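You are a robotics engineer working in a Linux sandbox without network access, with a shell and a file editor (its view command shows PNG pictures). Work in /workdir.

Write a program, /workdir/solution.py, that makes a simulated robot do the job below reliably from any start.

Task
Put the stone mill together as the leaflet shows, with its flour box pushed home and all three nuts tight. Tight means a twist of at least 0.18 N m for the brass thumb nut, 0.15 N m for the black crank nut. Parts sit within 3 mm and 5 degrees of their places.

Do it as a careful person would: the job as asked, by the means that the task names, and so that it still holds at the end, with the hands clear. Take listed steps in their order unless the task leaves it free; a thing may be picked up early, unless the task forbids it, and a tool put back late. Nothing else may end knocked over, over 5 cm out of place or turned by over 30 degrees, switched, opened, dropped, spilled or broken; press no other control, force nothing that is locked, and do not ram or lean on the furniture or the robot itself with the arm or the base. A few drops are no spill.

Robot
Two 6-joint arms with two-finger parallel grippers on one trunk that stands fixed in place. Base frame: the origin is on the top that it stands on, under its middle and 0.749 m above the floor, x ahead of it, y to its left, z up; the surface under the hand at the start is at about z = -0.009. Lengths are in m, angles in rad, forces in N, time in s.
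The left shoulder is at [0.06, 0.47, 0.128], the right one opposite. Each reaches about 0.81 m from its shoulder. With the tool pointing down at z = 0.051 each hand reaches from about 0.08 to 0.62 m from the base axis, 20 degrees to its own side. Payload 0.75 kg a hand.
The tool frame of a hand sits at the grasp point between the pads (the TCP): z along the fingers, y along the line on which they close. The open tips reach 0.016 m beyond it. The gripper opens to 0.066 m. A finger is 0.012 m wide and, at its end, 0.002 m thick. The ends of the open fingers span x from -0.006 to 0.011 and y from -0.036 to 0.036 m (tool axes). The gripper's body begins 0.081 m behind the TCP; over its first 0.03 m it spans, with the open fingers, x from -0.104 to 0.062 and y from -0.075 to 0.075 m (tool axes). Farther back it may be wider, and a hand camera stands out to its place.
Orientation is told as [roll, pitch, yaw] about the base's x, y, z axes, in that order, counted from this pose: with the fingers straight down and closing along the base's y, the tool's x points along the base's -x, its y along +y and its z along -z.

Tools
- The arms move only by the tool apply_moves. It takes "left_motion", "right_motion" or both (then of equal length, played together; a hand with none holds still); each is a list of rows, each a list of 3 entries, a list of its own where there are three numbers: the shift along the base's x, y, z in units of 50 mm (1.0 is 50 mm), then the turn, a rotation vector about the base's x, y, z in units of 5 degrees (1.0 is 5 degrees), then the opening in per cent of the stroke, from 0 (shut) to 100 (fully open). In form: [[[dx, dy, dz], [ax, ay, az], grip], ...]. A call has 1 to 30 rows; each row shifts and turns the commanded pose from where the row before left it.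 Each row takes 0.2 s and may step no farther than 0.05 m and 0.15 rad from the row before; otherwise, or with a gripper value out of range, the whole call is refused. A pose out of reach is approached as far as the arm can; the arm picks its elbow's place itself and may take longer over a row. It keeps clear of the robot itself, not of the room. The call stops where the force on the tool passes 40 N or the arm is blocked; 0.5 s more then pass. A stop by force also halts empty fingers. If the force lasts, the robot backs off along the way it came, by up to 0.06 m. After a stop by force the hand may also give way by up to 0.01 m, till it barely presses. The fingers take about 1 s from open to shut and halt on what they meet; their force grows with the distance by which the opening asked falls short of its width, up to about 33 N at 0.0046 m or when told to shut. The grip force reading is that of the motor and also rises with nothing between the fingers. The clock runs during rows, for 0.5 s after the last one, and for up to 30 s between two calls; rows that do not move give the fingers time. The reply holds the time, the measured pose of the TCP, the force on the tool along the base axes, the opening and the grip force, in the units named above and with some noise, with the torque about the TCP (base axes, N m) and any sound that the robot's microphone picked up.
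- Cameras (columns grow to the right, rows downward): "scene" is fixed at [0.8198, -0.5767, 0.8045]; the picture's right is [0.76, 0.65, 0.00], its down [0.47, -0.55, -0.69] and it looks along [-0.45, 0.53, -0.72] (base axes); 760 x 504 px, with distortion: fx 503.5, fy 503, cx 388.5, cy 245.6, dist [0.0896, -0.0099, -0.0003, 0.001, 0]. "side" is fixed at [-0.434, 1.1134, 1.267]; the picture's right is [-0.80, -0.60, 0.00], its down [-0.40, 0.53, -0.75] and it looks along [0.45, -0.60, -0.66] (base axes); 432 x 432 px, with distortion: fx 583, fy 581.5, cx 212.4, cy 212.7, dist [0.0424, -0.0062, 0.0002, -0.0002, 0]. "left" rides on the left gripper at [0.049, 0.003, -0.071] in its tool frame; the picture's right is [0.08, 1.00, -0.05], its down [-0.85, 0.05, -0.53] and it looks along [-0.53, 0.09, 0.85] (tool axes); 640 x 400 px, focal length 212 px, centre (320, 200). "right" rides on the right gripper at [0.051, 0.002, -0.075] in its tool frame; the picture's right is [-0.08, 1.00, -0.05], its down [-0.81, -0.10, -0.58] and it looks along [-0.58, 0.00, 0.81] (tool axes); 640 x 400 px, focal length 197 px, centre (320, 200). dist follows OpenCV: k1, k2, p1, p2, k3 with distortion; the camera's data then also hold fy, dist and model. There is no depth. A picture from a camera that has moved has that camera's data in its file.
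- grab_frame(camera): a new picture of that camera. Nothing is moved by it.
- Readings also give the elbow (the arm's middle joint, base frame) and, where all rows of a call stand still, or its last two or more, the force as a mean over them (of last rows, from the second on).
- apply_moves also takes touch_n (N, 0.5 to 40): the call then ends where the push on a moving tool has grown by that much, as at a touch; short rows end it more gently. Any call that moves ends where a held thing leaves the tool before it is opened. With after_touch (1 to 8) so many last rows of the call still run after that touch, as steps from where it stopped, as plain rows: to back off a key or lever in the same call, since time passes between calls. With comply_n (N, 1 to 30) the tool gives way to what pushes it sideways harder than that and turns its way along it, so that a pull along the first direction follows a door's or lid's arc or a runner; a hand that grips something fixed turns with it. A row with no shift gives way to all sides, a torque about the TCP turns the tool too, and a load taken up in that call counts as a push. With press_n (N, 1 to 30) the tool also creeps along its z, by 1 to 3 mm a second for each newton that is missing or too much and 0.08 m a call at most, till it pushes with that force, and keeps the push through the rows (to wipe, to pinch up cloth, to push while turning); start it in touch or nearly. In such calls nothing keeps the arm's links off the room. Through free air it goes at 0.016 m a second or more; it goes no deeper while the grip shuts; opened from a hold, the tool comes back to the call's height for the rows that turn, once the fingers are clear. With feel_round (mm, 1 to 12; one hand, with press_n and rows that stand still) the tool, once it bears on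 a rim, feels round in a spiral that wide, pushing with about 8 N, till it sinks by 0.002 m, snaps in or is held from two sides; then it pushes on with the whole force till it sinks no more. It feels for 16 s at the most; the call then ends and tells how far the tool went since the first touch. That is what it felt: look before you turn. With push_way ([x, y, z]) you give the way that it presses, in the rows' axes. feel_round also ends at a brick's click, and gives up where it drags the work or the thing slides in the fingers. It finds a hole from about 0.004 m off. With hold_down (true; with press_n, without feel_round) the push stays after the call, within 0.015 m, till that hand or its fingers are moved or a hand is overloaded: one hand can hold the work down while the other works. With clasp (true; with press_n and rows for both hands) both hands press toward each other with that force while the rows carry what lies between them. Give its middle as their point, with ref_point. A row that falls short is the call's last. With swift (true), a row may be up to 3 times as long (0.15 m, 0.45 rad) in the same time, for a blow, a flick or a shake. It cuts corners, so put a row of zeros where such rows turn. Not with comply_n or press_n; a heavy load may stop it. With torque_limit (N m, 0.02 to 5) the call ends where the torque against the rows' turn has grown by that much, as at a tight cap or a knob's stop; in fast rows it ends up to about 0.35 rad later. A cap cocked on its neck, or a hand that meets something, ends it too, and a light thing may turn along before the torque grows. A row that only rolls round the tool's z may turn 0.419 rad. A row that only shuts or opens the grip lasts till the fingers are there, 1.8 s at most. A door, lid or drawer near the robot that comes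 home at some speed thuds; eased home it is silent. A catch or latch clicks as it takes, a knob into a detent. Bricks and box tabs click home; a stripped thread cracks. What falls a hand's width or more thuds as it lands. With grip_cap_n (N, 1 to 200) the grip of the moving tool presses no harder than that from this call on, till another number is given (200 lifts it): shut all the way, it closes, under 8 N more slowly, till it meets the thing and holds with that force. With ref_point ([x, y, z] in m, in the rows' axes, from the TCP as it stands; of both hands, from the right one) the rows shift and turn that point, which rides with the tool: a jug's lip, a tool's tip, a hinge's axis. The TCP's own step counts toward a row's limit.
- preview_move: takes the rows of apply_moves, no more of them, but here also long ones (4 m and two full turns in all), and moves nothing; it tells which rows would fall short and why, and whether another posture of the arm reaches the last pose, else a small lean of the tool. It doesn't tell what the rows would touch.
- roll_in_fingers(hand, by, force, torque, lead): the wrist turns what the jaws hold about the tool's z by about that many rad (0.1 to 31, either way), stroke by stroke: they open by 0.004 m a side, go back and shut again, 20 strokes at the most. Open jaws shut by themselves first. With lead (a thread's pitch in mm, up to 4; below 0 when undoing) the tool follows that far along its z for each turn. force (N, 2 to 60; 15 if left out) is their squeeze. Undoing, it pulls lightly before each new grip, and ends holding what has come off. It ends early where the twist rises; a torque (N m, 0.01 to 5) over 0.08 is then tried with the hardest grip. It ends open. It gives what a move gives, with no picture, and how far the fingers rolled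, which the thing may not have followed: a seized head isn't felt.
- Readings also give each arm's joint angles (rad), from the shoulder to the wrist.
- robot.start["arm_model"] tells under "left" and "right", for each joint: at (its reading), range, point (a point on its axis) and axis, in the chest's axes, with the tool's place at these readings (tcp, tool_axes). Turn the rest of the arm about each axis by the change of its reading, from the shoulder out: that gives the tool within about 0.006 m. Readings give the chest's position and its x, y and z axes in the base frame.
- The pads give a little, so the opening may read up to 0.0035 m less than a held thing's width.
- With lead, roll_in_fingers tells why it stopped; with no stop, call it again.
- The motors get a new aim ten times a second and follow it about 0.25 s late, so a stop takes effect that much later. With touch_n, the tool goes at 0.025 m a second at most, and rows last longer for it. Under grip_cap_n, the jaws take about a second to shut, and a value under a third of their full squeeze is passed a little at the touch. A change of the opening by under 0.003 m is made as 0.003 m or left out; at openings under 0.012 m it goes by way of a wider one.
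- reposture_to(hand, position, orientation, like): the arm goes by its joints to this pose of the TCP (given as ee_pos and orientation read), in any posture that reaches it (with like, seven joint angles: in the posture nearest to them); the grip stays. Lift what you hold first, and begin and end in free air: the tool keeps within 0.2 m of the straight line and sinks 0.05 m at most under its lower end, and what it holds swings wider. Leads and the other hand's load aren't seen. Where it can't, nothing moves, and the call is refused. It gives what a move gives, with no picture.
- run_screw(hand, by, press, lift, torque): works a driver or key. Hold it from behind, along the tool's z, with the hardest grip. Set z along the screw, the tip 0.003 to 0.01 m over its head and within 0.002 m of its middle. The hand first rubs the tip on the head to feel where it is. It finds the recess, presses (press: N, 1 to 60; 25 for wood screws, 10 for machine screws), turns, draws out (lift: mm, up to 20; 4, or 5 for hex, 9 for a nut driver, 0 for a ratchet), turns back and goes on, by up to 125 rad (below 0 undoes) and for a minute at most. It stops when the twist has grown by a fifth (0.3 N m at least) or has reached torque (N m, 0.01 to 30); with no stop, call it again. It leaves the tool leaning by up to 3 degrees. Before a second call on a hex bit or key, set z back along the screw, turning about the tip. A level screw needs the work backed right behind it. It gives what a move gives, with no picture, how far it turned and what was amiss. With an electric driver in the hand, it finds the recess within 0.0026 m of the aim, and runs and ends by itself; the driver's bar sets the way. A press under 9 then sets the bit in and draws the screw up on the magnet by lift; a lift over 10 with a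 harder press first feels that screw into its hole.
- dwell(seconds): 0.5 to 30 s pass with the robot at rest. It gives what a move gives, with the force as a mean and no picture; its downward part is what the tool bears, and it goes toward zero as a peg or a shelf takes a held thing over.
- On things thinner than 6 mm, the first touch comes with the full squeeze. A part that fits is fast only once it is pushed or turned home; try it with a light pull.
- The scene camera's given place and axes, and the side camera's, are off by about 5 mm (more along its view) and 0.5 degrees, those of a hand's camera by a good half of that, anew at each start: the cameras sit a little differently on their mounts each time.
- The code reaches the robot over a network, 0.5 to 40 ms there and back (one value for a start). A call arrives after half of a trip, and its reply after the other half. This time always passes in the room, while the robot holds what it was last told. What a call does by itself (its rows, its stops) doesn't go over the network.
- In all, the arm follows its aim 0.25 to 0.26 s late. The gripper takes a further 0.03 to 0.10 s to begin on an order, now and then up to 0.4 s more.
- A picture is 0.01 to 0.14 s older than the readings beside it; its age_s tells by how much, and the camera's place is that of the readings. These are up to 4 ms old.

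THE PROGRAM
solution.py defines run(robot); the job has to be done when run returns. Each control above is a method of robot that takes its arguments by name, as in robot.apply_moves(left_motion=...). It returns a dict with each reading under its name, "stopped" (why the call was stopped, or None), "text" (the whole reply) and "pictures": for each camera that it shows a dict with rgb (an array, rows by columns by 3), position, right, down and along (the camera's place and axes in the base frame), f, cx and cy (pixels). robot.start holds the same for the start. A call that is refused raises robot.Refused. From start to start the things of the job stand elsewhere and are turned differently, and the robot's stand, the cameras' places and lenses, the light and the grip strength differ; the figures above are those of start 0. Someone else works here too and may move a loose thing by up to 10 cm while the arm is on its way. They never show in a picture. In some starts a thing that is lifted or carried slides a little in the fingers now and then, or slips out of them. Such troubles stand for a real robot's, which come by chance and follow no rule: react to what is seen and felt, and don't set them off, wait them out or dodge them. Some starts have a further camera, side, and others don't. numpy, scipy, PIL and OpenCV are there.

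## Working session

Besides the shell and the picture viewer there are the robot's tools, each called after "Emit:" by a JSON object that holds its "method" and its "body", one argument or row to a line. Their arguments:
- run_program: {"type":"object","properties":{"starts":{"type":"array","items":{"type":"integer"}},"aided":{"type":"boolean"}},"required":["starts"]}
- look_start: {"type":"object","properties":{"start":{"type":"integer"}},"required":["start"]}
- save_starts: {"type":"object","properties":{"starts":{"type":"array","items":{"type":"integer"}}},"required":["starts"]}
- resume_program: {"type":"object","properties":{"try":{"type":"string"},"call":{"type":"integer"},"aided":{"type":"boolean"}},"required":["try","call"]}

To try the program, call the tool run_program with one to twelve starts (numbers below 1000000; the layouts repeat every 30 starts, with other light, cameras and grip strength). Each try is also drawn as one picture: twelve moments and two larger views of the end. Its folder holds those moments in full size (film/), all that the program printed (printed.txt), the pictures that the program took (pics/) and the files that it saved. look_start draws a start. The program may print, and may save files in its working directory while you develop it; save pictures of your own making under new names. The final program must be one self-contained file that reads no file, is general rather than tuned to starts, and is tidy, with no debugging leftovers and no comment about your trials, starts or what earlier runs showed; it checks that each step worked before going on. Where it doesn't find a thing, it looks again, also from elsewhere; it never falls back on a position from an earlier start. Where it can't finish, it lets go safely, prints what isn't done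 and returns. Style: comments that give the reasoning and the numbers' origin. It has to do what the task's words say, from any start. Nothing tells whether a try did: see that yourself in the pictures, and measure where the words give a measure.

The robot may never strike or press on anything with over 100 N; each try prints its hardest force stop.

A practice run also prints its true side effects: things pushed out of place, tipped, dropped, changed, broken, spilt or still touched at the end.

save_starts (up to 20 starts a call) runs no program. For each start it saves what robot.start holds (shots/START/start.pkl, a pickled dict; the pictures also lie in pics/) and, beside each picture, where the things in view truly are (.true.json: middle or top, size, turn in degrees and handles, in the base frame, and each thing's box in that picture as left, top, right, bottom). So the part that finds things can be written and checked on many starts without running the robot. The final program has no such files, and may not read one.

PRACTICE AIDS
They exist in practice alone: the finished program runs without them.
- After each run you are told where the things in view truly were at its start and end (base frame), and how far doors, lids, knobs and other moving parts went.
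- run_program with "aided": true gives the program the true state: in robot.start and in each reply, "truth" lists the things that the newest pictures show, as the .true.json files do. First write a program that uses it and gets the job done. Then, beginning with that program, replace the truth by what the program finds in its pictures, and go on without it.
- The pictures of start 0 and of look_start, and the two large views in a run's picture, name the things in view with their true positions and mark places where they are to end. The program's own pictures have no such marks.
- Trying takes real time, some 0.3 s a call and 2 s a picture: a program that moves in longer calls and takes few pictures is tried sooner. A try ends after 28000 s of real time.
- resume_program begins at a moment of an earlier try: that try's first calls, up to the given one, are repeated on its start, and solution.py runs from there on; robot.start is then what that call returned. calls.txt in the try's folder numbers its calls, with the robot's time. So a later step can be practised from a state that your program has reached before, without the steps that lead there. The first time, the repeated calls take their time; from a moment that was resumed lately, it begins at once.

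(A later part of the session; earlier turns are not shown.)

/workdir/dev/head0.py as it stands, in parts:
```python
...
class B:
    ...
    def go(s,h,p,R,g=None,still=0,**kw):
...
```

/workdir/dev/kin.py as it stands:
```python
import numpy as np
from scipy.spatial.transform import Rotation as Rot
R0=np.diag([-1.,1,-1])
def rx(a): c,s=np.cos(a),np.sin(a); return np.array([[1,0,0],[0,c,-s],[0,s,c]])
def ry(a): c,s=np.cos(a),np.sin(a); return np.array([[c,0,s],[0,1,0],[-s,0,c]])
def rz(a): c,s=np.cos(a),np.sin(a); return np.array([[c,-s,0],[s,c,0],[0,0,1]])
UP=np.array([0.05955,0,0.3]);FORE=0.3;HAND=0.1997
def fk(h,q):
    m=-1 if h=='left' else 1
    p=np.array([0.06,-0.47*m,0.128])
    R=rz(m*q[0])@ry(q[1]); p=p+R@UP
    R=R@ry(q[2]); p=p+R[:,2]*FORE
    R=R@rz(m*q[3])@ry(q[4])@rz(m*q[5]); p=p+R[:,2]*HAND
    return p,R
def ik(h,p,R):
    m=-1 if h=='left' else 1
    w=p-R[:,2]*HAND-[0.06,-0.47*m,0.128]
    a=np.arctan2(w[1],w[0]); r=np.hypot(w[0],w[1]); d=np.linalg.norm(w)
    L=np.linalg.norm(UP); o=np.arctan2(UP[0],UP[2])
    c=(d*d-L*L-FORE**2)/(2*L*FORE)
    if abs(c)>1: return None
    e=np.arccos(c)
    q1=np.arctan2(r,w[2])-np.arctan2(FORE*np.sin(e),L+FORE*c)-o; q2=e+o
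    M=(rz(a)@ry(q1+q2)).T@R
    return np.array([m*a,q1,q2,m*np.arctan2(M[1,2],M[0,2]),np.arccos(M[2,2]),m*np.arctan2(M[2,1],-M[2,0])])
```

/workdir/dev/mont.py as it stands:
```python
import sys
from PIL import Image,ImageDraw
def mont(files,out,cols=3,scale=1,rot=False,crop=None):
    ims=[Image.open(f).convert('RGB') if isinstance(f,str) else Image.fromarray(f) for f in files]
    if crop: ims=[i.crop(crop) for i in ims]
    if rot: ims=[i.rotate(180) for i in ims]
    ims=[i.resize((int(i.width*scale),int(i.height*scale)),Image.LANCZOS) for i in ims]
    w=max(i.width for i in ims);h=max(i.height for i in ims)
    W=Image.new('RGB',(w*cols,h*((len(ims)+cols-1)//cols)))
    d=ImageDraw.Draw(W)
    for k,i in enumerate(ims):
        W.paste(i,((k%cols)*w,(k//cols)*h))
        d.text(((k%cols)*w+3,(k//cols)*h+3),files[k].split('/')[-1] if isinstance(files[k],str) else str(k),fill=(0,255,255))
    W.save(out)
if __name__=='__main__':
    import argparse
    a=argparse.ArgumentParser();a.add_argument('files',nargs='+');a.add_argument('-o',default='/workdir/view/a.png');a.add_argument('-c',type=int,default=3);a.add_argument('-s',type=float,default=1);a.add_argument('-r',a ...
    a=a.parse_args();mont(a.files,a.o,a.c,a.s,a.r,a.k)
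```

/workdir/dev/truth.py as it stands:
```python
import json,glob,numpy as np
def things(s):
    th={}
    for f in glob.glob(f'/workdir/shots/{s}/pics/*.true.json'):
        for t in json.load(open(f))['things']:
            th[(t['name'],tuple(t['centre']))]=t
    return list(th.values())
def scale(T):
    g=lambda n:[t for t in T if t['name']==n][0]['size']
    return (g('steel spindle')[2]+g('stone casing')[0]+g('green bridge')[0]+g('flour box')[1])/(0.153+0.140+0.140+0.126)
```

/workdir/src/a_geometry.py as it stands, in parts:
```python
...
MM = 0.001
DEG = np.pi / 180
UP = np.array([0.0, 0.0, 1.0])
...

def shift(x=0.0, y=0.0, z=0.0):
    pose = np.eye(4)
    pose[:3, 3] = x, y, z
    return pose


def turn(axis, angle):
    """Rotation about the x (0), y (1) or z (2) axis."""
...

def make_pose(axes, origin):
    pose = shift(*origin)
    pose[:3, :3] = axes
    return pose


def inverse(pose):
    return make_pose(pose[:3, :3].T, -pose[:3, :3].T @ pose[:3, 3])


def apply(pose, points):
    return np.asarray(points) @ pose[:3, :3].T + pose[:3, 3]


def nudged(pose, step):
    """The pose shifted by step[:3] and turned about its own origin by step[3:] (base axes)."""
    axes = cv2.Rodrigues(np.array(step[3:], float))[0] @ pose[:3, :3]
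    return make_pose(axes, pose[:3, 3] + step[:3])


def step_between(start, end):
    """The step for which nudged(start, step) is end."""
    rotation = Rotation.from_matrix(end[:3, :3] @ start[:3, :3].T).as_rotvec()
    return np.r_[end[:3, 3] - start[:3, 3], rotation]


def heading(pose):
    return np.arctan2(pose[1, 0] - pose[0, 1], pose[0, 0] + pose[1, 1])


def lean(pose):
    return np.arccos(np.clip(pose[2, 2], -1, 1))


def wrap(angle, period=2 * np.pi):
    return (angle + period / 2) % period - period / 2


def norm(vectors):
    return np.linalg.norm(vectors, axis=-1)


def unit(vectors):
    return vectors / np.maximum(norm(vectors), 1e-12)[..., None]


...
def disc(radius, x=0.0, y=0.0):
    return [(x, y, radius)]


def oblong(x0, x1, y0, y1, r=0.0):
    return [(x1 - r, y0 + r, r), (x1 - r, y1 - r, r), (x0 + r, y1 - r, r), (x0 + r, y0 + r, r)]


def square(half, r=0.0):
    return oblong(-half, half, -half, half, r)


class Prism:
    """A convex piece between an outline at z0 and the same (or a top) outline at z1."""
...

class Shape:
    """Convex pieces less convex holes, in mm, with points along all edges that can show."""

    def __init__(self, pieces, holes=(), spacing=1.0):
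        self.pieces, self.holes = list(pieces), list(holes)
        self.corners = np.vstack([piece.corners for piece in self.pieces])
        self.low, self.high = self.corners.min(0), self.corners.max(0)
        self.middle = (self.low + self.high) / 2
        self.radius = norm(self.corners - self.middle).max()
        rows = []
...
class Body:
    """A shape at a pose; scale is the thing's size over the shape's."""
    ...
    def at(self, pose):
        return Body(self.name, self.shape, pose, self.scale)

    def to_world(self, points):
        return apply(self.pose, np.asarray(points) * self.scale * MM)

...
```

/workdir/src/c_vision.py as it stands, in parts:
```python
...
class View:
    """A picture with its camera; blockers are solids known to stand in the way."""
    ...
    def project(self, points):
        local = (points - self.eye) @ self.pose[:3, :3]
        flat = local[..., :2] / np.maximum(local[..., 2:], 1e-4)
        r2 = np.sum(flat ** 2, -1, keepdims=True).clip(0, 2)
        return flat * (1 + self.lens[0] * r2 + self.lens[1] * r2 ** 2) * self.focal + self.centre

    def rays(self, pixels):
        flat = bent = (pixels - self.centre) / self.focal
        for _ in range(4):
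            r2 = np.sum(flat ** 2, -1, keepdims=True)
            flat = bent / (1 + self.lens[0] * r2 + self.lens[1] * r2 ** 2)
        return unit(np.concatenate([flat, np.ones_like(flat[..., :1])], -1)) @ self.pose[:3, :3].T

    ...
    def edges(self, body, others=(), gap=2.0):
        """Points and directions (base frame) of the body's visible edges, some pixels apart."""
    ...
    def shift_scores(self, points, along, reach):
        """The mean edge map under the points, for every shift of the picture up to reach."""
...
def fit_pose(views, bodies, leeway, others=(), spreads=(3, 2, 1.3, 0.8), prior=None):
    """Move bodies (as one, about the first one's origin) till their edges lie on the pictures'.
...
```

View /workdir/view/a.png

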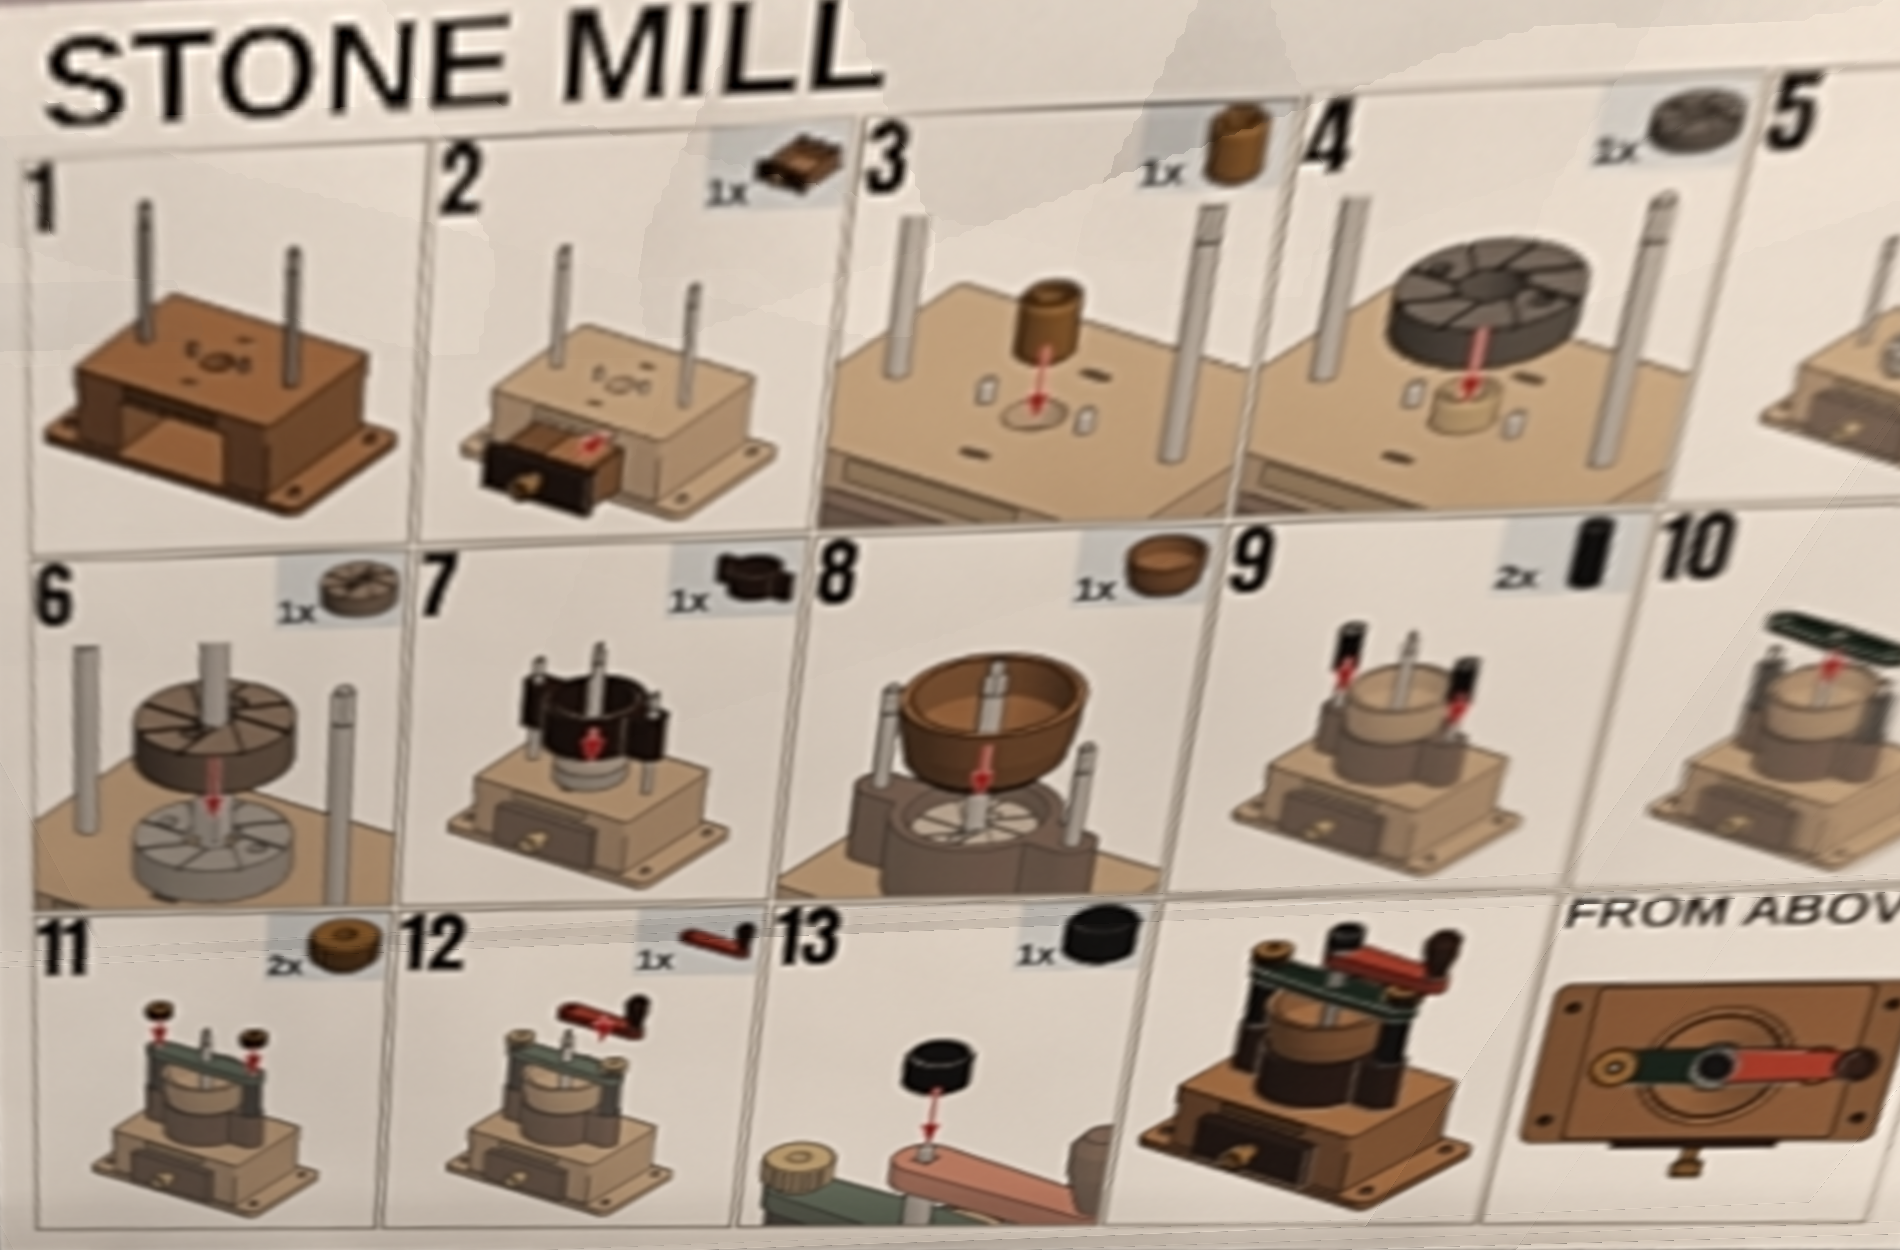

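```bash
cd /workdir && cat > /tmp/lag.py <<'EOF'
import sys;sys.path.insert(0,'dev')
from kin import *
import pickle,cv2
np.set_printoptions(precision=3,suppress=True,linewidth=200)
L=pickle.load(open('runs/009_start0/log.pkl','rb'));h='left'
E=lambda r,p,y:Rot.from_euler('xyz',[r,p,y],degrees=True).as_matrix()@R0
n=len(L)//2;lag=[];tau=[];Q=[]
for (p,R),LL in zip(((np.array([0.35,0.1,0.26]),E(0,-25,-45)),(np.array([0.33,0.05,0.24]),E(0,0,-45))),(L[:n],L[n:])):
    for dp,dr,_,(pp,RR),qq,F,T in LL:
        p=p+dp;R=Rot.from_rotvec(dr).as_matrix()@R
        q=ik(h,pp,RR);lag.append(ik(h,p,R)-q);Q.append(q)
        J=np.array([np.r_[fk(h,q+1e-6*e)[0]-fk(h,q)[0],Rot.from_matrix(fk(h,q+1e-6*e)[1]@fk(h,q)[1].T).as_rotvec()]/1e-6 for e in np.eye(6)])
        tau.append(-J@np.r_[F,T])
lag=np.array(lag);tau=np.array(tau);Q=np.array(Q)
im=np.full((1080,1400,3),255,np.uint8)
for j in range(6):
    k=np.polyfit(lag[:,j],tau[:,j],1);print(j,k,np.corrcoef(lag[:,j],tau[:,j])[0,1],tau[:,j].min(),tau[:,j].max(),lag[:,j].min(),lag[:,j].max())
    for y,c in((lag[:,j]/abs(lag[:,j]).max(),(255,0,0)),(tau[:,j]/abs(tau[:,j]).max(),(0,0,255)),(np.clip(np.diff(Q[:,j],prepend=0)/abs(lag[:,j]).max(),-1,1),(0,160,0))):
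        cv2.polylines(im,[np.c_[np.arange(len(y))*5,90+180*j-85*y].astype(np.int32)],False,c,1,cv2.LINE_AA)
cv2.imwrite('view/a.png',im)
EOF
python /tmp/lag.py
```

```text
0 [61.278 -0.04 ] 0.4452858891140702 -0.838135667422098 0.8941461164660913 -0.007324804182533784 0.006884996519283204
1 [-45.783  -1.668] -0.2763921932356379 -4.459829337765023 3.3210896275249047 -0.0576433776923736 0.012649897319062187
2 [223.305   1.824] 0.5474263673477411 -7.336875187328681 7.265016292321205 -0.058044534153809835 0.02836753369526701
3 [-2.15   0.019] -0.0412156527107495 -0.33385305578351354 0.39158150943181264 -0.009537004637545657 0.007641706289653289
4 [-186.515    0.113] -0.35656070143441787 -5.619391966973126 6.488503871019114 -0.01977453925064654 0.025978836205931444
5 [ 3.05  -0.005] 0.3074458911529629 -0.08918770053755587 0.10030858693813892 -0.009517031039772528 0.007792680039985789
```

View /workdir/view/a.png

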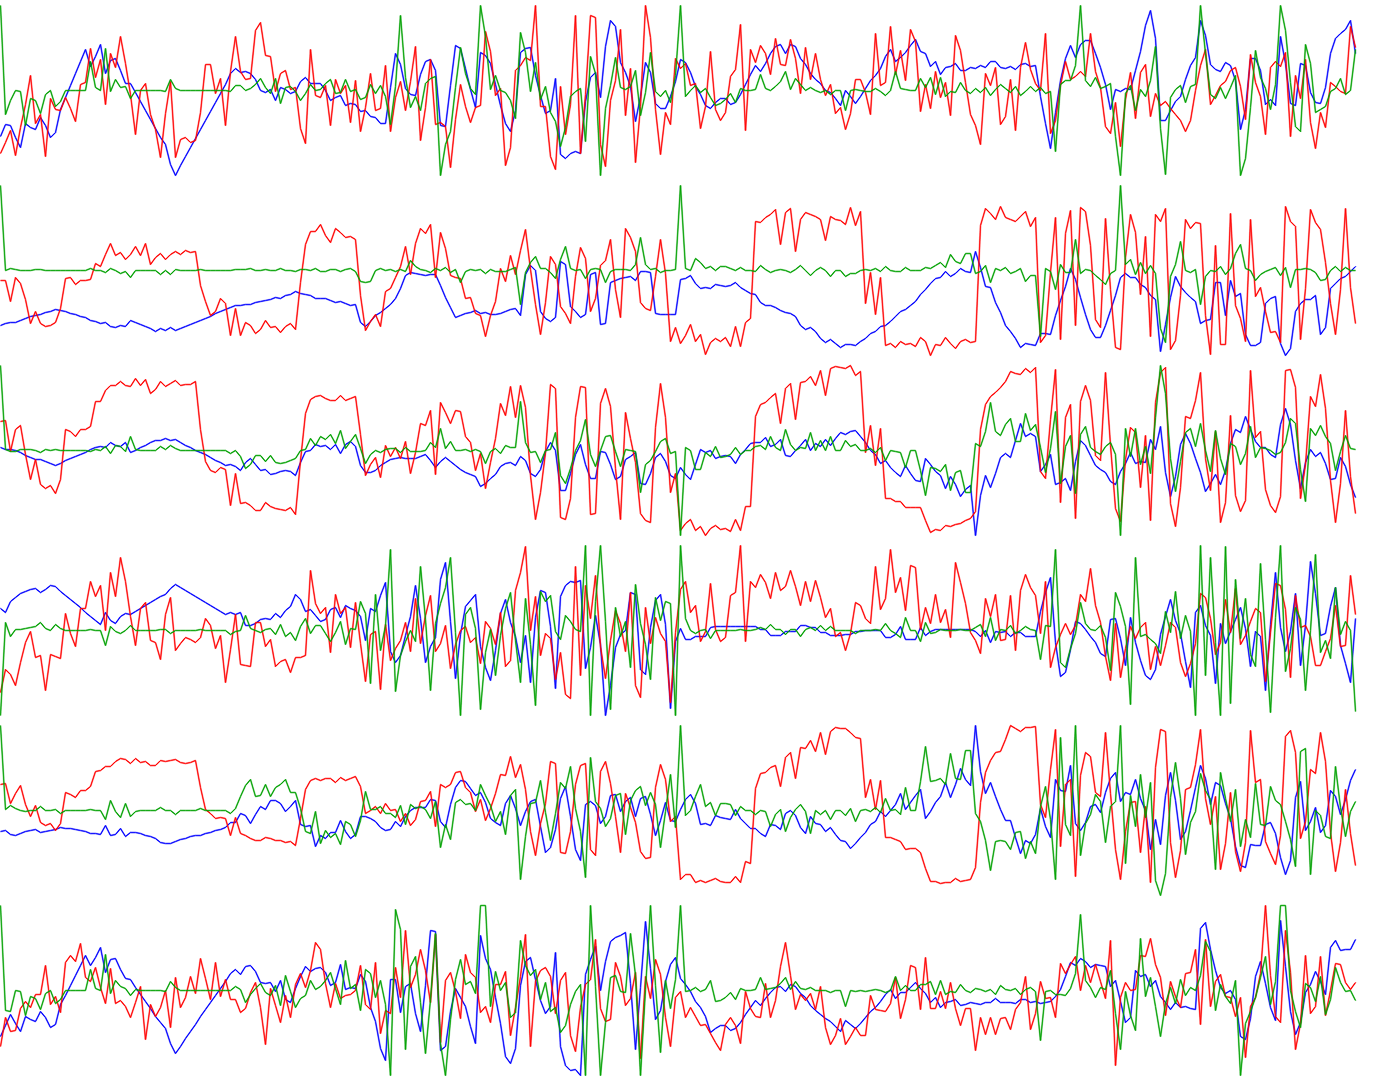

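```bash
cd /workdir && cat > dev/shapes.py <<'EOF'
# parametrised shapes for fitting
from lib import *
class N:
    def __init__(s,d): s.__dict__.update(d)
ALONG_X=turn(1,np.pi/2)
def cyl(r,z0,z1,x=0,y=0,r1=None,sides=24): return Prism(disc(r,x,y),z0,z1,top=None if r1 is None else disc(r1,x,y),sides=sides)
def bore(r,z0,z1,x=0,y=0,r1=None,sides=24): return cyl(r,z0-.01,z1+.01,x,y,r1,sides)
DD={};FN={}
def part(**d):
    def f(fn): DD[fn.__name__]=d; FN[fn.__name__]=lambda D:fn(N(D))
    return f
@part(tx=53.65,ty=75.38,tr=4.4,H=65.5,tt=15.5,px=56.9,py=98.9,pr=8.2,pt=8,sy=56,sr=3.86,sh=168,hr=10.44,dy=20.2,dr=2.2,dh=6,oy=41.05,wx=51.4,wy=73.1,wb=51.8,hd=10)
def base(d):
    P=[Prism(oblong(-d.tx,d.tx,-d.ty,d.ty,d.tr),d.H-d.tt,d.H,sides=12),Prism(oblong(-d.px,d.px,-d.py,d.py,d.pr),0,d.pt,sides=16),Prism(oblong(-d.wx,d.wb,-d.wy,d.wy),d.pt,d.H-d.tt)]
    for s in(-1,1): P+=[cyl(d.sr,d.H,d.sh,0,s*d.sy,sides=16),cyl(d.dr,d.H,d.H+d.dh,0,s*d.dy,sides=12)]
    return Shape(P,[bore(d.hr,d.H-d.hd,d.H),Prism(oblong(-d.wx-.01,46,-d.oy,d.oy),d.pt,d.H-d.tt)],1.5)
@part(py=47,ph=40,pt=6,pz=0,by=39.5,bx=94,bh=36,w=4,fl=4,kz=20,kr=8,k0=12,k1=22,sr=4)
def box(d):
    K=shift(0,0,d.kz)@turn(1,-np.pi/2)
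    return Shape([Prism(oblong(0,d.bx,-d.by,d.by),0,d.bh),Prism(oblong(-d.pt,0,-d.py,d.py),d.pz,d.ph),Prism(disc(d.sr),d.pt,d.pt+d.k0,frame=K,sides=12),Prism(disc(d.kr),d.pt+d.k0,d.pt+d.k1,frame=K,sides=16)],[Prism(oblong(0.01,d.bx-d.w,-d.by+d.w,d.by-d.w),d.fl,d.bh+.01)],1.5)
@part(r=10,h=24,hr=5.8,hz=4)
def bush(d): return Shape([cyl(d.r,0,d.h)],[bore(d.hr,d.hz,d.h)])
@part(r=29,h=16,hr=10.5,pr=3.2,py=20)
def bed(d): return Shape([cyl(d.r,0,d.h,sides=36)],[bore(d.hr,0,d.h)]+[bore(d.pr,0,d.h,0,s*d.py,sides=16) for s in(-1,1)])
@part(r=29,h=19,sq=5.6,pr=3.5,py=14)
def runner(d): return Shape([cyl(d.r,0,d.h,sides=36)],[Prism(square(d.sq),-.01,d.h+.01)]+[bore(d.pr,0,d.h,0,s*d.py,sides=16) for s in(-1,1)])
@part(fr=5,z1=22,s1=5.25,z2=43,r=5,z3=124,s2=3.6,z4=135,tr=3,h=148.4)
def spindle(d): return Shape([cyl(d.fr,0,d.z1,sides=16),Prism(square(d.s1),d.z1,d.z2),cyl(d.r,d.z2,d.z3,sides=16),Prism(square(d.s2),d.z3,d.z4),cyl(d.tr,d.z4,d.h,sides=16)],[],0.7)
@part(r=39.6,h=44,ir=32,er=12,ey=56,hr=4.8)
def casing(d): return Shape([cyl(d.r,0,d.h,sides=40),Prism([(0,-d.ey,d.er),(0,d.ey,d.er)],0,d.h)],[bore(d.ir,0,d.h,sides=40)]+[bore(d.hr,0,d.h,0,s*d.ey,sides=16) for s in(-1,1)])
@part(r=42,h=43,r0=36,z0=6,sr=31,ir=38,ir2=36,z2=22,z3=8,hr=16)
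def hopper(d): return Shape([cyl(d.r0,d.z0,d.h,r1=d.r,sides=40),cyl(d.sr,0,d.z0,sides=40)],[bore(d.ir2,d.z2,d.h,r1=d.ir,sides=40),bore(d.hr,d.z3,d.z2,r1=d.ir2,sides=40),bore(d.hr,0,d.z3,sides=40)])
@part(r=10,h=44,hr=4.8)
def pillar(d): return Shape([cyl(d.r,0,d.h)],[bore(d.hr,0,d.h,sides=16)])
@part(er=12,ey=56,mr=14,h=10,hr=4.8,cr=5.8)
def bridge(d): return Shape([Prism([(0,0,d.mr),(0,s*d.ey,d.er)],0,d.h) for s in(-1,1)],[bore(d.cr,0,d.h,sides=16)]+[bore(d.hr,0,d.h,0,s*d.ey,sides=16) for s in(-1,1)])
@part(r=13.2,h=15,hr=4)
def thumb(d): return Shape([cyl(d.r,0,d.h)],[bore(d.hr,0,d.h,sides=16)])
@part(r=12.6,h=18.5)
def cap(d): return Shape([cyl(d.r,0,d.h)],[bore(3.2,0,12,sides=12)])
@part(r=12,er=9,L=80,t=12,sq=4,h0=7,h1=10,h2=7,z1=42,h=52)
def crank(d): return Shape([Prism([(0,0,d.r),(d.L,0,d.er)],0,d.t),cyl(d.h0,d.t,d.z1,d.L,r1=d.h1,sides=16),cyl(d.h1,d.z1,d.h,d.L,r1=d.h2,sides=16)],[Prism(square(d.sq),-.01,d.t+.01)])
@part(s=30,h=26,r=2,hr=8)
def block(d): return Shape([Prism(square(d.s,d.r),0,d.h,sides=12)],[bore(d.hr,4,d.h)],1.5)
NAMES={'flour box':'box','brass bush':'bush','grey bed stone':'bed','steel spindle':'spindle','beige runner stone':'runner','stone casing':'casing','wooden hopper':'hopper','black pillar':'pillar','green bridge':'bridge','orange crank':'crank','brass thumb nut':'thumb','black crank nut':'cap','spindle block':'block'}
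import os
if os.path.exists('/workdir/dev/dims.pkl'):
    for k,v in pickle.load(open('/workdir/dev/dims.pkl','rb')).items(): DD[k].update({a:b for a,b in v.items() if a in DD[k]})
EOF
cat > /tmp/t.py <<'EOF'
import sys;sys.path.insert(0,'dev')
from shapes import *
T=truth.things(0)
for t in T:
    if t['name'] in('flour box','leaflet','orange crank'):print(t)
L=pickle.load(open('runs/005_start0/log.pkl','rb'))
print([ (i,l[0]) for i,l in enumerate(L)])
print([t for l in L for t in l[3] if t['name']=='leaflet'][:1])
st=pickle.load(open('shots/0/start.pkl','rb'));print(st['arm_model']['left']);print(st.keys())
EOF
python /tmp/t.py
```

```text
{'name': 'flour box', 'centre': [0.604, 0.006, 0.011], 'size': [0.097, 0.126, 0.041], 'yaw': -133.0, 'tilt': 0, 'foot_top_z': [-0.009, 0.032], 'box': [244, 233, 305, 287]}
{'name': 'orange crank', 'centre': [0.531, -0.348, 0.018], 'size': [0.105, 0.025, 0.054], 'yaw': 5.0, 'tilt': 0, 'foot_top_z': [-0.009, 0.044]}
[(0, 'scene'), (1, 'left'), (2, 'left'), (3, 'left'), (4, 'left'), (5, 'left'), (6, 'left'), (7, 'right'), (8, 'right'), (9, 'right'), (10, 'right'), (11, 'right'), (12, 'right'), (13, 'right'), (14, 'right'), (15, 'left'), (16, 'left'), (17, 'left'), (18, 'left'), (19, 'left')]
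[{'name': 'leaflet', 'centre': [0.618, 0.335, 0.116], 'size': [0.397, 0.182, 0.251], 'yaw': -85.0, 'tilt': 0, 'foot_top_z': [-0.009, 0.241]}]
{'at': [1.06884, 0.4763, 0.0, 0.69935, 0.00035, 1.98165, 1.06709], 'range': [[-3.05433, 3.05433], [-1.81514, 1.22173], [0.0, 0.0], [0.03491, 3.10669], [-3.05433, 3.05433], [-1.8326, 2.19911], [-3.05433, 3.05433]], 'point': [[0.06, 0.47, -0.048], [0.06, 0.47, 0.0], [0.06, 0.47, 0.0], [0.1516, 0.303, 0.2394], [0.2405, 0.1412, 0.3163], [0.2849, 0.0603, 0.3548], [0.284, 0.0617, 0.2501]], 'axis': [[0.0, 0.0, -1.0], [0.8766, 0.4812, 0.0], [0.0, 0.0, 0.0], [0.8766, 0.4812, 0.0], [-0.4441, 0.8091, -0.3849], [0.8767, 0.481, -0.0003], [0.0078, -0.0136, 0.9999]], 'slides': [False, False, False, False, False, False, False], 'tcp': [0.2834, 0.063, 0.1551], 'tool_axes': [[-1.0, 0.001, 0.007], [0.0011, 0.9999, 0.0136], [-0.007, 0.0136, -0.9999]]}
dict_keys(['stopped', 'text', 't', 'left_ee_pos', 'left_orientation', 'left_wrist_force', 'left_ft_torque', 'left_grip_width', 'left_finger_force', 'left_joint angles', 'left_elbow', 'right_ee_pos', 'right_orientation', 'right_wrist_force', 'right_ft_torque', 'right_grip_width', 'right_finger_force', 'right_joint angles', 'right_elbow', 'chest position', 'chest axes', 'pictures', 'arm_model'])
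```

```bash
cd /workdir && python - <<'EOF'
s=open('src/a_geometry.py').read()
a=s.index('def shift(');b=s.index('def nudged(')
s=s[:a]+'''def make_pose(axes, origin):
    """This and the next four also work on stacks of poses."""
    pose = np.zeros(np.broadcast_shapes(np.shape(axes)[:-2], np.shape(origin)[:-1]) + (4, 4))
    pose[..., :3, :3], pose[..., :3, 3], pose[..., 3, 3] = axes, origin, 1
    return pose


def shift(x=0.0, y=0.0, z=0.0):
    return make_pose(np.eye(3), np.stack(np.broadcast_arrays(x, y, z), -1))


def turn(axis, angle):
    """Rotation about the x (0), y (1) or z (2) axis."""
    i, j = (axis + 1) % 3, (axis + 2) % 3
    pose = np.tile(np.eye(4), np.shape(angle) + (1, 1))
    pose[..., i, i] = pose[..., j, j] = np.cos(angle)
    pose[..., j, i], pose[..., i, j] = np.sin(angle), -np.sin(angle)
    return pose


def inverse(pose):
    axes = np.swapaxes(pose[..., :3, :3], -1, -2)
    return make_pose(axes, -(axes @ pose[..., :3, 3:])[..., 0])


def apply(pose, points):
    origin = pose[..., None, :3, 3] if np.ndim(points) > 1 else pose[..., :3, 3]
    return np.asarray(points) @ np.swapaxes(pose[..., :3, :3], -1, -2) + origin


def combinations(*choices):
    """Flat arrays that hold every combination of the choices."""
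    return [values.ravel() for values in np.meshgrid(*choices, indexing="ij")]


'''+s[b:]
s=s.replace("return np.arctan2(pose[1, 0] - pose[0, 1], pose[0, 0] + pose[1, 1])","return np.arctan2(pose[..., 1, 0] - pose[..., 0, 1], pose[..., 0, 0] + pose[..., 1, 1])")
s=s.replace("np.clip(pose[2, 2], -1, 1)","np.clip(pose[..., 2, 2], -1, 1)")
s=s.replace('''class Shape:
''','''def rod(radius, z0, z1, x=0.0, y=0.0, top=None, **options):
    """An upright cylinder, or a cone if its top has another radius."""
    options.setdefault("sides", 16 if radius < 9 else 24 if radius < 20 else 40)
    return Prism(disc(radius, x, y), z0, z1, top=top and disc(top, x, y), **options)


class Shape:
''')
open('src/a_geometry.py','w').write(s)
EOF
cat > src/d_arm.py <<'EOF'


# ======================================================================================
# One arm: kinematics, the gripper's shape, and moving in spite of soft joints
# ======================================================================================

# Links and ranges as robot.start["arm_model"] gives them. Joints are counted here without the
# dummy third one, and on both arms in the sense of the right one.
UPPER_ARM, FOREARM, HAND = np.array([0.05955, 0.0, 0.3]), 0.3, 0.1997
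JOINT_LOW = np.array([-3.054, -1.815, 0.2, -3.054, -1.833, -3.054])  # 0.2: elbow stretched
JOINT_HIGH = np.array([3.054, 1.222, 3.107, 3.054, 2.199, 3.054])
# Room for the readings' offsets (up to 0.09 rad) and for the command's lead over the joint.
JOINT_MARGIN = np.array([0.1, 0.1, 0.15, 0.12, 0.11, 0.12])
STROKE = 0.066
PAD = np.array([2.7, 0.0, 11.0]) * MM  # the middle of the fingers' last 10 mm, in the tool frame

# The gripper in mm (tool frame), measured in pictures that one hand took of the other. Each
# entry: z0, z1, (x0, x1, y0, y1) at z0 and at z1. A finger's y counts from its pad.
FINGER = [(-35, 16, (-19.9, 17.8, 0, 24.4), (-2.2, 7.6, 0, 1.5)),
          (-45, -35, (-30, 32, 0, 29), (-19.9, 17.8, 0, 24.4)),
          (-62, -45, (-30, 32, 0, 29), None), (-81, -62, (-22, 22, 0, 29), None)]
PALM = [(-105, -81, (-22, 22, -75, 75), None), (-230, -105, (-40, 28, -32, 32), None),
        (-115, -92, (-60, -22, -16, 16), (-40, -22, -16, 16)),
        (-145, -100, (-112, -60, -22, 22), None), (-97, -70, (37, 63, -13, 13), None)]


class Trouble(Exception):
    """A step didn't go as planned."""


def gripper_blocks(opening):
    def placed(span, sign):
        return (*span[:2], *sorted(sign * (opening / 2 + y) for y in span[2:]))

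    return ([(z0, z1, placed(low, sign), placed(high or low, sign))
             for z0, z1, low, high in FINGER for sign in (-1, 1)]
            + [(z0, z1, low, high or low) for z0, z1, low, high in PALM])


@functools.cache
def gripper_shape(opening):
    """The gripper as something that hides things, with 1 mm to spare; opening in mm."""
    spare = np.array([-1, 1, -1, 1])
    return Shape([Prism(oblong(*(low + spare)), z0, z1 + 1, top=oblong(*(high + spare)))
                  for z0, z1, low, high in gripper_blocks(opening)[:-1]], spacing=200)


@functools.cache
def gripper_balls(opening):
    """Balls (x, y, z, radius in m) that fill the gripper; opening in mm."""
    def spread(low, high, radius):
        inset = min(0.8 * radius, (high - low) / 2)
        count = 1 + int(np.ceil((high - low - 2.1 * radius) / (1.5 * radius)))
        return np.linspace(low + inset, high - inset, count) if count > 1 else [(low + high) / 2]

    balls = []
    for z0, z1, low, high in gripper_blocks(opening):
        z = z1
        while z > z0 + 3:
            x0, x1, y0, y1 = np.add(low, np.subtract(high, low) * (z - z0) / (z1 - z0))
            radius = np.clip(min(y1 - y0, z1 - z0) / 1.8, 1.2, 10 if z1 > -95 else 20)
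            balls += itertools.product(spread(x0, x1, radius), spread(y0, y1, radius),
                                       [max(z - 0.8 * radius, z0 + 0.8 * radius)], [radius])
            z -= max(1.5 * radius, 3)
    return np.array(balls) * MM


@functools.cache
def link_shape(length):
    return Shape([rod(45, -30, length + 30, sides=8)], spacing=400)


def fingertip_shape(opening):
    """The fingers' outline near the tips, where their inner faces fall back by 4.7 mm in 51."""
    shape = Shape([Prism(oblong(-19.9, 17.75, *sorted(sign * (opening / 2 + np.r_[4.74, 24.4]))),
                         -35, 16,
                         top=oblong(-2.23, 7.61, *sorted(sign * (opening / 2 + np.r_[0, 1.53]))))
                   for sign in (-1, 1)], spacing=0.5)
    shape.crease[:] = False
    shape.face_a[shape.points[:, 2] < -20] = 0  # farther back the fingers are curved
    return shape


class Arm:
    """Poses and joint angles here are the true ones, as far as calibration knows them."""

    def __init__(self, robot, side):
        self.robot, self.side = robot, side
        self.mirror = 1 if side == "right" else -1
        self.shoulder = np.add(robot.start["chest position"],
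                               robot.start["arm_model"][side]["point"][1])
        self.errors = np.zeros(8)  # the six joints' offsets, then shoulder and elbow flex
        self.local = np.eye(4)     # what the latest look at the mill showed to be left over
        self.grip = 100.0
        self.held = None           # a Part whose pose is given in the tool frame
        self.read(robot.start)
        self.mount = inverse(self.told_pose) @ View(robot.start["pictures"][side]).pose
        self.lead = np.zeros(6)    # the command less the joint angle

    def read(self, reply):
        side, mirror = self.side, self.mirror
        axes = Rotation.from_euler("xyz", reply[side + "_orientation"]).as_matrix() * [-1, 1, -1]
        self.told_pose = make_pose(axes, reply[side + "_ee_pos"])
        self.told = np.delete(reply[side + "_joint angles"], 2) * [mirror, 1, 1, mirror, 1, mirror]
        self.opening = reply[side + "_grip_width"]
        self.reply = reply

    def frames(self, joints):
        """The frames of shoulder, elbow and tool."""
        q = np.moveaxis(joints, -1, 0)
        shoulder = shift(*self.shoulder) @ turn(2, q[0]) @ turn(1, q[1])
        elbow = shoulder @ shift(*UPPER_ARM) @ turn(1, q[2])
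        wrist = elbow @ shift(z=FOREARM) @ turn(2, q[3]) @ turn(1, q[4]) @ turn(2, q[5])
        return shoulder, elbow, wrist @ shift(z=HAND)

    def forward(self, joints):
        return self.frames(joints)[2]

    def solve(self, poses, near=np.zeros(6)):
        """Joint angles for tool poses, with the wrist flipped the way that is closer to near."""
        wrist = apply(poses, [0, 0, -HAND]) - self.shoulder
        upper, kink = norm(UPPER_ARM), np.arctan2(UPPER_ARM[0], UPPER_ARM[2])
        bend = np.arccos(np.clip((norm(wrist) ** 2 - upper ** 2 - FOREARM ** 2)
                                 / (2 * upper * FOREARM), -1, 1))
        swing = np.arctan2(wrist[..., 1], wrist[..., 0])
        reach = (np.arctan2(norm(wrist[..., :2]), wrist[..., 2])
                 - np.arctan2(FOREARM * np.sin(bend), upper + FOREARM * np.cos(bend)))
        rest = inverse(turn(2, swing) @ turn(1, reach + bend)) @ poses
        joints = np.stack([swing, reach - kink, bend + kink,
                           np.arctan2(rest[..., 1, 2], rest[..., 0, 2]), lean(rest),
                           np.arctan2(rest[..., 2, 1], -rest[..., 2, 0])], -1)
        flipped = wrap(joints * [1, 1, 1, 1, -1, 1] + [0, 0, 0, np.pi, 0, np.pi])
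        return np.where(np.abs(wrap(joints - near))[..., 3:4] > np.pi / 2, flipped, joints)

    @staticmethod
    def slack(joints):
        """How far the joint that is nearest to its limit may still go."""
        return (np.minimum(joints - JOINT_LOW, JOINT_HIGH - joints) - JOINT_MARGIN).min(-1)

    @staticmethod
    def loads(joints):
        """The weight's moment on shoulder and elbow, as a share of that of the level arm."""
        elbow = np.sin(joints[..., 1] + joints[..., 2])
        return 0.6 * np.sin(joints[..., 1] + 0.2) + 0.4 * elbow, elbow

    def corrected(self, told, told_pose, errors):
        """The true pose for readings; the pose is told more finely than the angles."""
        joints = told + errors[:6]
        joints[..., 1:3] += errors[6:] * np.stack(self.loads(told), -1)
        return self.forward(joints) @ inverse(self.forward(told)) @ told_pose

    @property
    def pose(self):
        return self.local @ self.corrected(self.told, self.told_pose, self.errors)

    @property
    def joints(self):
        return self.solve(self.pose, self.told)

    def balls(self, joints, opening=None):
        """Centres (a set for each row of joints) and radii of balls that fill the arm."""
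        gripper = gripper_balls(round((self.opening if opening is None else opening) / MM))
        shoulder, elbow, tool = self.frames(joints)
        shares = np.linspace(0.2, 1, 9)[:, None]
        centres = [apply(tool, gripper[:, :3]), apply(shoulder, shares * UPPER_ARM),
                   apply(elbow, (shares - 0.1) * FOREARM * UP)]
        return np.concatenate(centres, -2), np.r_[gripper[:, 3], [0.045] * 18]

    def bodies(self):
        """The gripper and the two long links, as things that hide others."""
        shoulder, elbow, _ = self.frames(self.joints)
        return [Body("gripper", gripper_shape(round(self.opening / MM)), self.pose),
                Body("forearm", link_shape(300), elbow),
                Body("upper arm", link_shape(300), shoulder @ turn(1, 0.2))]

    def find_mount(self, picture):
        """Correct the camera's place on the hand from where it sees the open fingertips."""
        view = View(picture, self.mount)
        tips = Body("fingertips", fingertip_shape(self.opening / MM), np.eye(4))
        scores = cv2.blur(view.shift_scores(*view.edges(tips), 25), (5, 5))
        middle = np.array([0, 0, 0.005])
        ray = view.rays(view.project(middle) + cv2.minMaxLoc(scores)[3] - 25)
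        guess = shift(*(view.eye + ray * norm(middle - view.eye) - middle))
        fit = fit_pose([view], [tips.at(guess)], [0.003] * 3 + [0.005] * 3,
                       spreads=(8, 6, 4, 3, 2, 1), prior=np.eye(4))
        return fit.support, inverse(fit.pose) @ self.mount

    def sliding_lead(self, joints, way):
        """How far the command is ahead of a joint that slides one way (+1) or the other."""
        shoulder, elbow = self.loads(joints)
        sag = np.array([0, -0.02 * shoulder, -0.003 * elbow, 0, 0, 0])
        return sag + way * np.array([0.002, 0.006 + 0.02 * abs(shoulder), 0.008, 0.005, 0.003,
                                     0.003])

    def follow(self, path, opening=None, pressing=False, rest=0, **options):
        """Go through rows of joint angles. A joint stays put till its command is ahead by what
        friction takes, so that lead is added as the joint sets off. While pressing on
        something, what the joints fall short by is remembered as lead, too."""
        if opening is not None:
            self.grip = float(np.clip(100 * opening / STROKE, 0, 100))
        before, lead = self.joints, self.lead.copy()
        aim, steps = self.forward(before + lead), []
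        lead = np.clip(lead, self.sliding_lead(before, -1), self.sliding_lead(before, 1))
        for joints in path:
            share = np.clip(np.abs(joints - before) / 0.012, 0, 1)
            lead += share * (self.sliding_lead(joints, np.sign(joints - before)) - lead)
            step = step_between(aim, self.forward(joints + lead))
            count = 1 + int(max(norm(step[:3]) / 0.049, norm(step[3:]) / 0.148))
            steps += [step / count] * count
            aim, before = self.forward(joints + lead), joints
        rows = [[list(step[:3] / 0.05), list(step[3:] / (5 * DEG)), self.grip]
                for step in steps + [np.zeros(6)] * rest]
        for first in range(0, len(rows), 30):
            self.read(self.robot.apply_moves(**{self.side + "_motion": rows[first:first + 30]},
                                             **options))
            if self.reply["stopped"] or "now the measured" in self.reply["text"]:
                self.lead = np.zeros(6)
                return False
        self.lead = lead + (self.solve(self.forward(before), self.told) - self.joints) * pressing
        return True

    def line(self, goal, speed=0.08, start=None):
        """Poses along the straight way to a pose, one for each row of 0.2 s."""
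        start = self.pose if start is None else start
        step = step_between(start, goal)
        count = 1 + int(max(norm(step[:3]), 0.12 * norm(step[3:])) / (0.2 * speed))
        return [nudged(start, step * (k + 1) / count) for k in range(count)]

    def trace(self, poses, **options):
        path = [self.joints]
        for pose in poses:
            path.append(self.solve(pose, path[-1]))
        if self.slack(np.array(path)).min() < min(self.slack(path[0]), 0) - 0.05:
            raise Trouble(f"the {self.side} arm doesn't reach there")
        return self.follow(path[1:], **options)

    def move(self, goal, speed=0.08, **options):
        return self.trace(self.line(goal, speed), **options)

    def set_opening(self, opening, **options):
        self.follow([], opening, rest=2, **options)
EOF
cat > src/e_bench.py <<'EOF'


# ======================================================================================
# What stands on the table, and ways for the arms between it
# ======================================================================================

TRAVEL_ROOM = 0.03  # on the way the tool sags by up to 0.02 m and cuts corners


@functools.cache
def sparse_points(shape):
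    """Points on the shape's edges, about 6 mm apart."""
    return shape.points[np.unique(np.round(shape.points / 6), axis=0, return_index=True)[1]]


class Bench:
    def __init__(self, robot):
        self.robot = robot
        self.arms = [Arm(robot, "left"), Arm(robot, "right")]
        self.table = 0.0   # the table's height and the parts' scale, till they are measured
        self.scale = 1.0
        self.mill = []     # the base, then the parts fitted so far
        self.loose = []    # what else is on the table
        self.fixtures = [Body("mast", MAST, np.eye(4))]
        self.fixtures += [Body(arm.side, ARM_FOOT, shift(*arm.shoulder[:2])) for arm in self.arms]
        self.chance = np.random.default_rng(0)

    def other(self, arm):
        return self.arms[arm is self.arms[0]]

    def things(self):
        return self.fixtures + self.mill + self.loose

    def room(self, arm, joints, opening=None, held=None, ignore=(), floor=0.0, alone=False):
        """For each row of joint angles, the gap (up to 0.05 m) between everything else and the
        arm with the held part. The table counts as lower by floor; alone leaves out the other
        arm."""
        joints = np.atleast_2d(joints)
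        centres, radii = arm.balls(joints, opening)
        gripper = len(radii) - 18
        # Near the shoulder the gripper can meet its own upper arm.
        own = norm(centres[:, :gripper:3, None] - centres[:, None, gripper:gripper + 9:2])
        own = (own - radii[:gripper:3, None]).min((1, 2)) - 0.045
        if held is not None:
            points = apply(arm.forward(joints), held.to_world(sparse_points(held.shape)))
            centres = np.concatenate([centres, points], 1)
            radii = np.r_[radii, np.zeros(points.shape[1])]
        gaps = np.minimum(centres[..., 2] - radii - self.table + floor, 0.05)
        other = self.other(arm)
        for body in self.things() + ([] if alone else other.bodies()):
            if body not in ignore:
                near = norm(centres - body.middle) - radii < body.radius + gaps.min(1)[:, None]
                if body.name == arm.side:
                    near[:, gripper:gripper + 9] = False
                if near.any():
                    reach = np.broadcast_to(radii, near.shape)[near]
                    gaps[near] = np.minimum(gaps[near], body.distance(centres[near]) - reach)
        return np.minimum(gaps.min(1), own)

    def route(self, arm, goal):
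        """Joint angles to pass on the shortest clear way, by two stations at the most."""
        ends = np.array([arm.joints, goal])
        end_poses, end_room = arm.forward(ends), self.room(arm, ends, held=arm.held)

        def length(a, b):
            return np.abs((a - b) * [0.5, 0.5, 0.4, 0.25, 0.25, 0.12]).sum(-1)

        @functools.cache
        def clear(i, j):
            way = np.linspace(stations[i], stations[j], 2 + int(lengths[i, j] / 0.025))
            # Where an end is cramped, the way has to gain room as it leaves that end.
            needed = np.min(end_room - 0.002 + 0.1 * length(way[:, None], ends), 1)
            return np.all(self.room(arm, way, held=arm.held) > np.minimum(needed, TRAVEL_ROOM))

        stations = [*ends]
        for end, pose in zip(ends, end_poses):
            inward = unit((arm.shoulder - pose[:3, 3]) * [1, 1, 0])
            rise, back = combinations([0.03, 0.07, 0.13, 0.2, 0.28, 0.36], [0, 0.08, 0.2])
            steps = [*(rise[:, None] * UP + back[:, None] * inward), -0.06 * pose[:3, 2],
                     *self.chance.normal([0, 0, 0.1], 0.08, (12, 3))]
            stations += [*arm.solve(shift(*np.transpose(steps)) @ pose, end),
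                         np.r_[end[0], -0.3, 1.3, 0, 1.5, end[5]]]
        stations = np.array(stations)
        usable = (arm.slack(stations) > 0) & (self.room(arm, stations, held=arm.held) > 0.005)
        stations = np.vstack([ends, stations[2:][usable[2:]]])
        lengths = length(stations[:, None], stations)
        total = lengths[0][:, None] + lengths + lengths[1]
        for i, j in zip(*np.unravel_index(np.argsort(total, axis=None), total.shape)):
            if clear(0, i) and clear(j, 1) and clear(i, j):
                return stations[[0, i, j, 1]]
        raise Trouble(f"there is no clear way for the {arm.side} arm")

    def travel(self, arm, goal):
        """Go to joint angles, gathering speed gently after each station and losing it before."""
        stations, path = self.route(arm, goal), []
        for start, end in zip(stations, stations[1:]):
            poses = arm.forward(np.linspace(start, end, 9))
            steps = np.array([step_between(a, b) for a, b in zip(poses, poses[1:])])
            count = 8 * max(norm(steps[:, :3]).max() / 0.04, norm(steps[:, 3:]).max() / 0.13,
                            np.abs(end - start).max() / 1.6)
            if count > 0.02:
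                pace = np.r_[0.25, 0.6, np.ones(max(int(count - 0.7), 0)), 0.6, 0.25]
                path += [start + (end - start) * share for share in np.cumsum(pace) / pace.sum()]
        if path and not arm.follow(path):
            raise Trouble(f"the {arm.side} arm was stopped on its way")

    def park(self, arm):
        """Fold the arm up over its own side of the table."""
        rest = np.array([0, -0.55, 1.7, 0, 1.7, 0])
        if np.abs(arm.joints - rest).max() > 0.15:
            self.travel(arm, rest)

    def lookouts(self, arm, point, distances, dips, rolls=(0,), slant=20):
        """Joint angles from which the hand's camera sees a point, with the distance, the
        sight's dip and bearing, and the roll about it. The sight passes the fingertips at a
        slant of 27 degrees to the fingers; at a smaller one they don't hide the point."""
        distance, dip, bearing, roll = combinations(distances, np.radians(dips),
                                                    np.arange(24) * 15 * DEG, np.radians(rolls))
        poses = (shift(*point) @ turn(2, bearing) @ turn(1, np.pi / 2 + dip) @ turn(2, roll)
                 @ shift(z=-distance) @ turn(1, slant * DEG) @ shift(*-arm.mount[:3, 3]))
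        joints = arm.solve(poses)
        usable = (arm.slack(joints) > 0.08) & (np.abs(joints[:, 4]) > 0.25)
        return [values[usable] for values in (joints, distance, dip, bearing, roll)]

    def go_to_best(self, arm, joints, costs, room=0.025):
        """Travel to the cheapest of the joint angles that has room and a way; give its index."""
        order, tries = np.argsort(costs), 0
        for first in range(0, len(order), 40):
            batch = order[first:first + 40]
            for index in batch[self.room(arm, joints[batch], held=arm.held) > room]:
                try:
                    self.travel(arm, joints[index])
                    return index
                except Trouble:
                    tries += 1
                    if tries == 4:
                        raise
        raise Trouble(f"the {arm.side} arm has no room there")

    def look(self, arm):
        """A picture from the hand's camera, placed by the calibrated arm."""
        picture = self.robot.grab_frame(camera=arm.side)["pictures"][arm.side]
        return View(picture, arm.pose @ arm.mount, arm.bodies()[:1] + self.other(arm).bodies())
EOF
cat > src/b_parts.py <<'EOF'


MAST = Shape([rod(52, -10, 25), rod(25, 25, 900)], spacing=100)
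ARM_FOOT = Shape([Prism(square(100), -10, 12), rod(70, 12, 75), rod(55, 75, 165)], spacing=100)
EOF
python dev/mont.py shots/{0,3,17,18,20,25}/pics/000_scene.png shots/{0,17,20}/pics/000_side.png -c 3 -s 0.85
```

```text
(no output)
```

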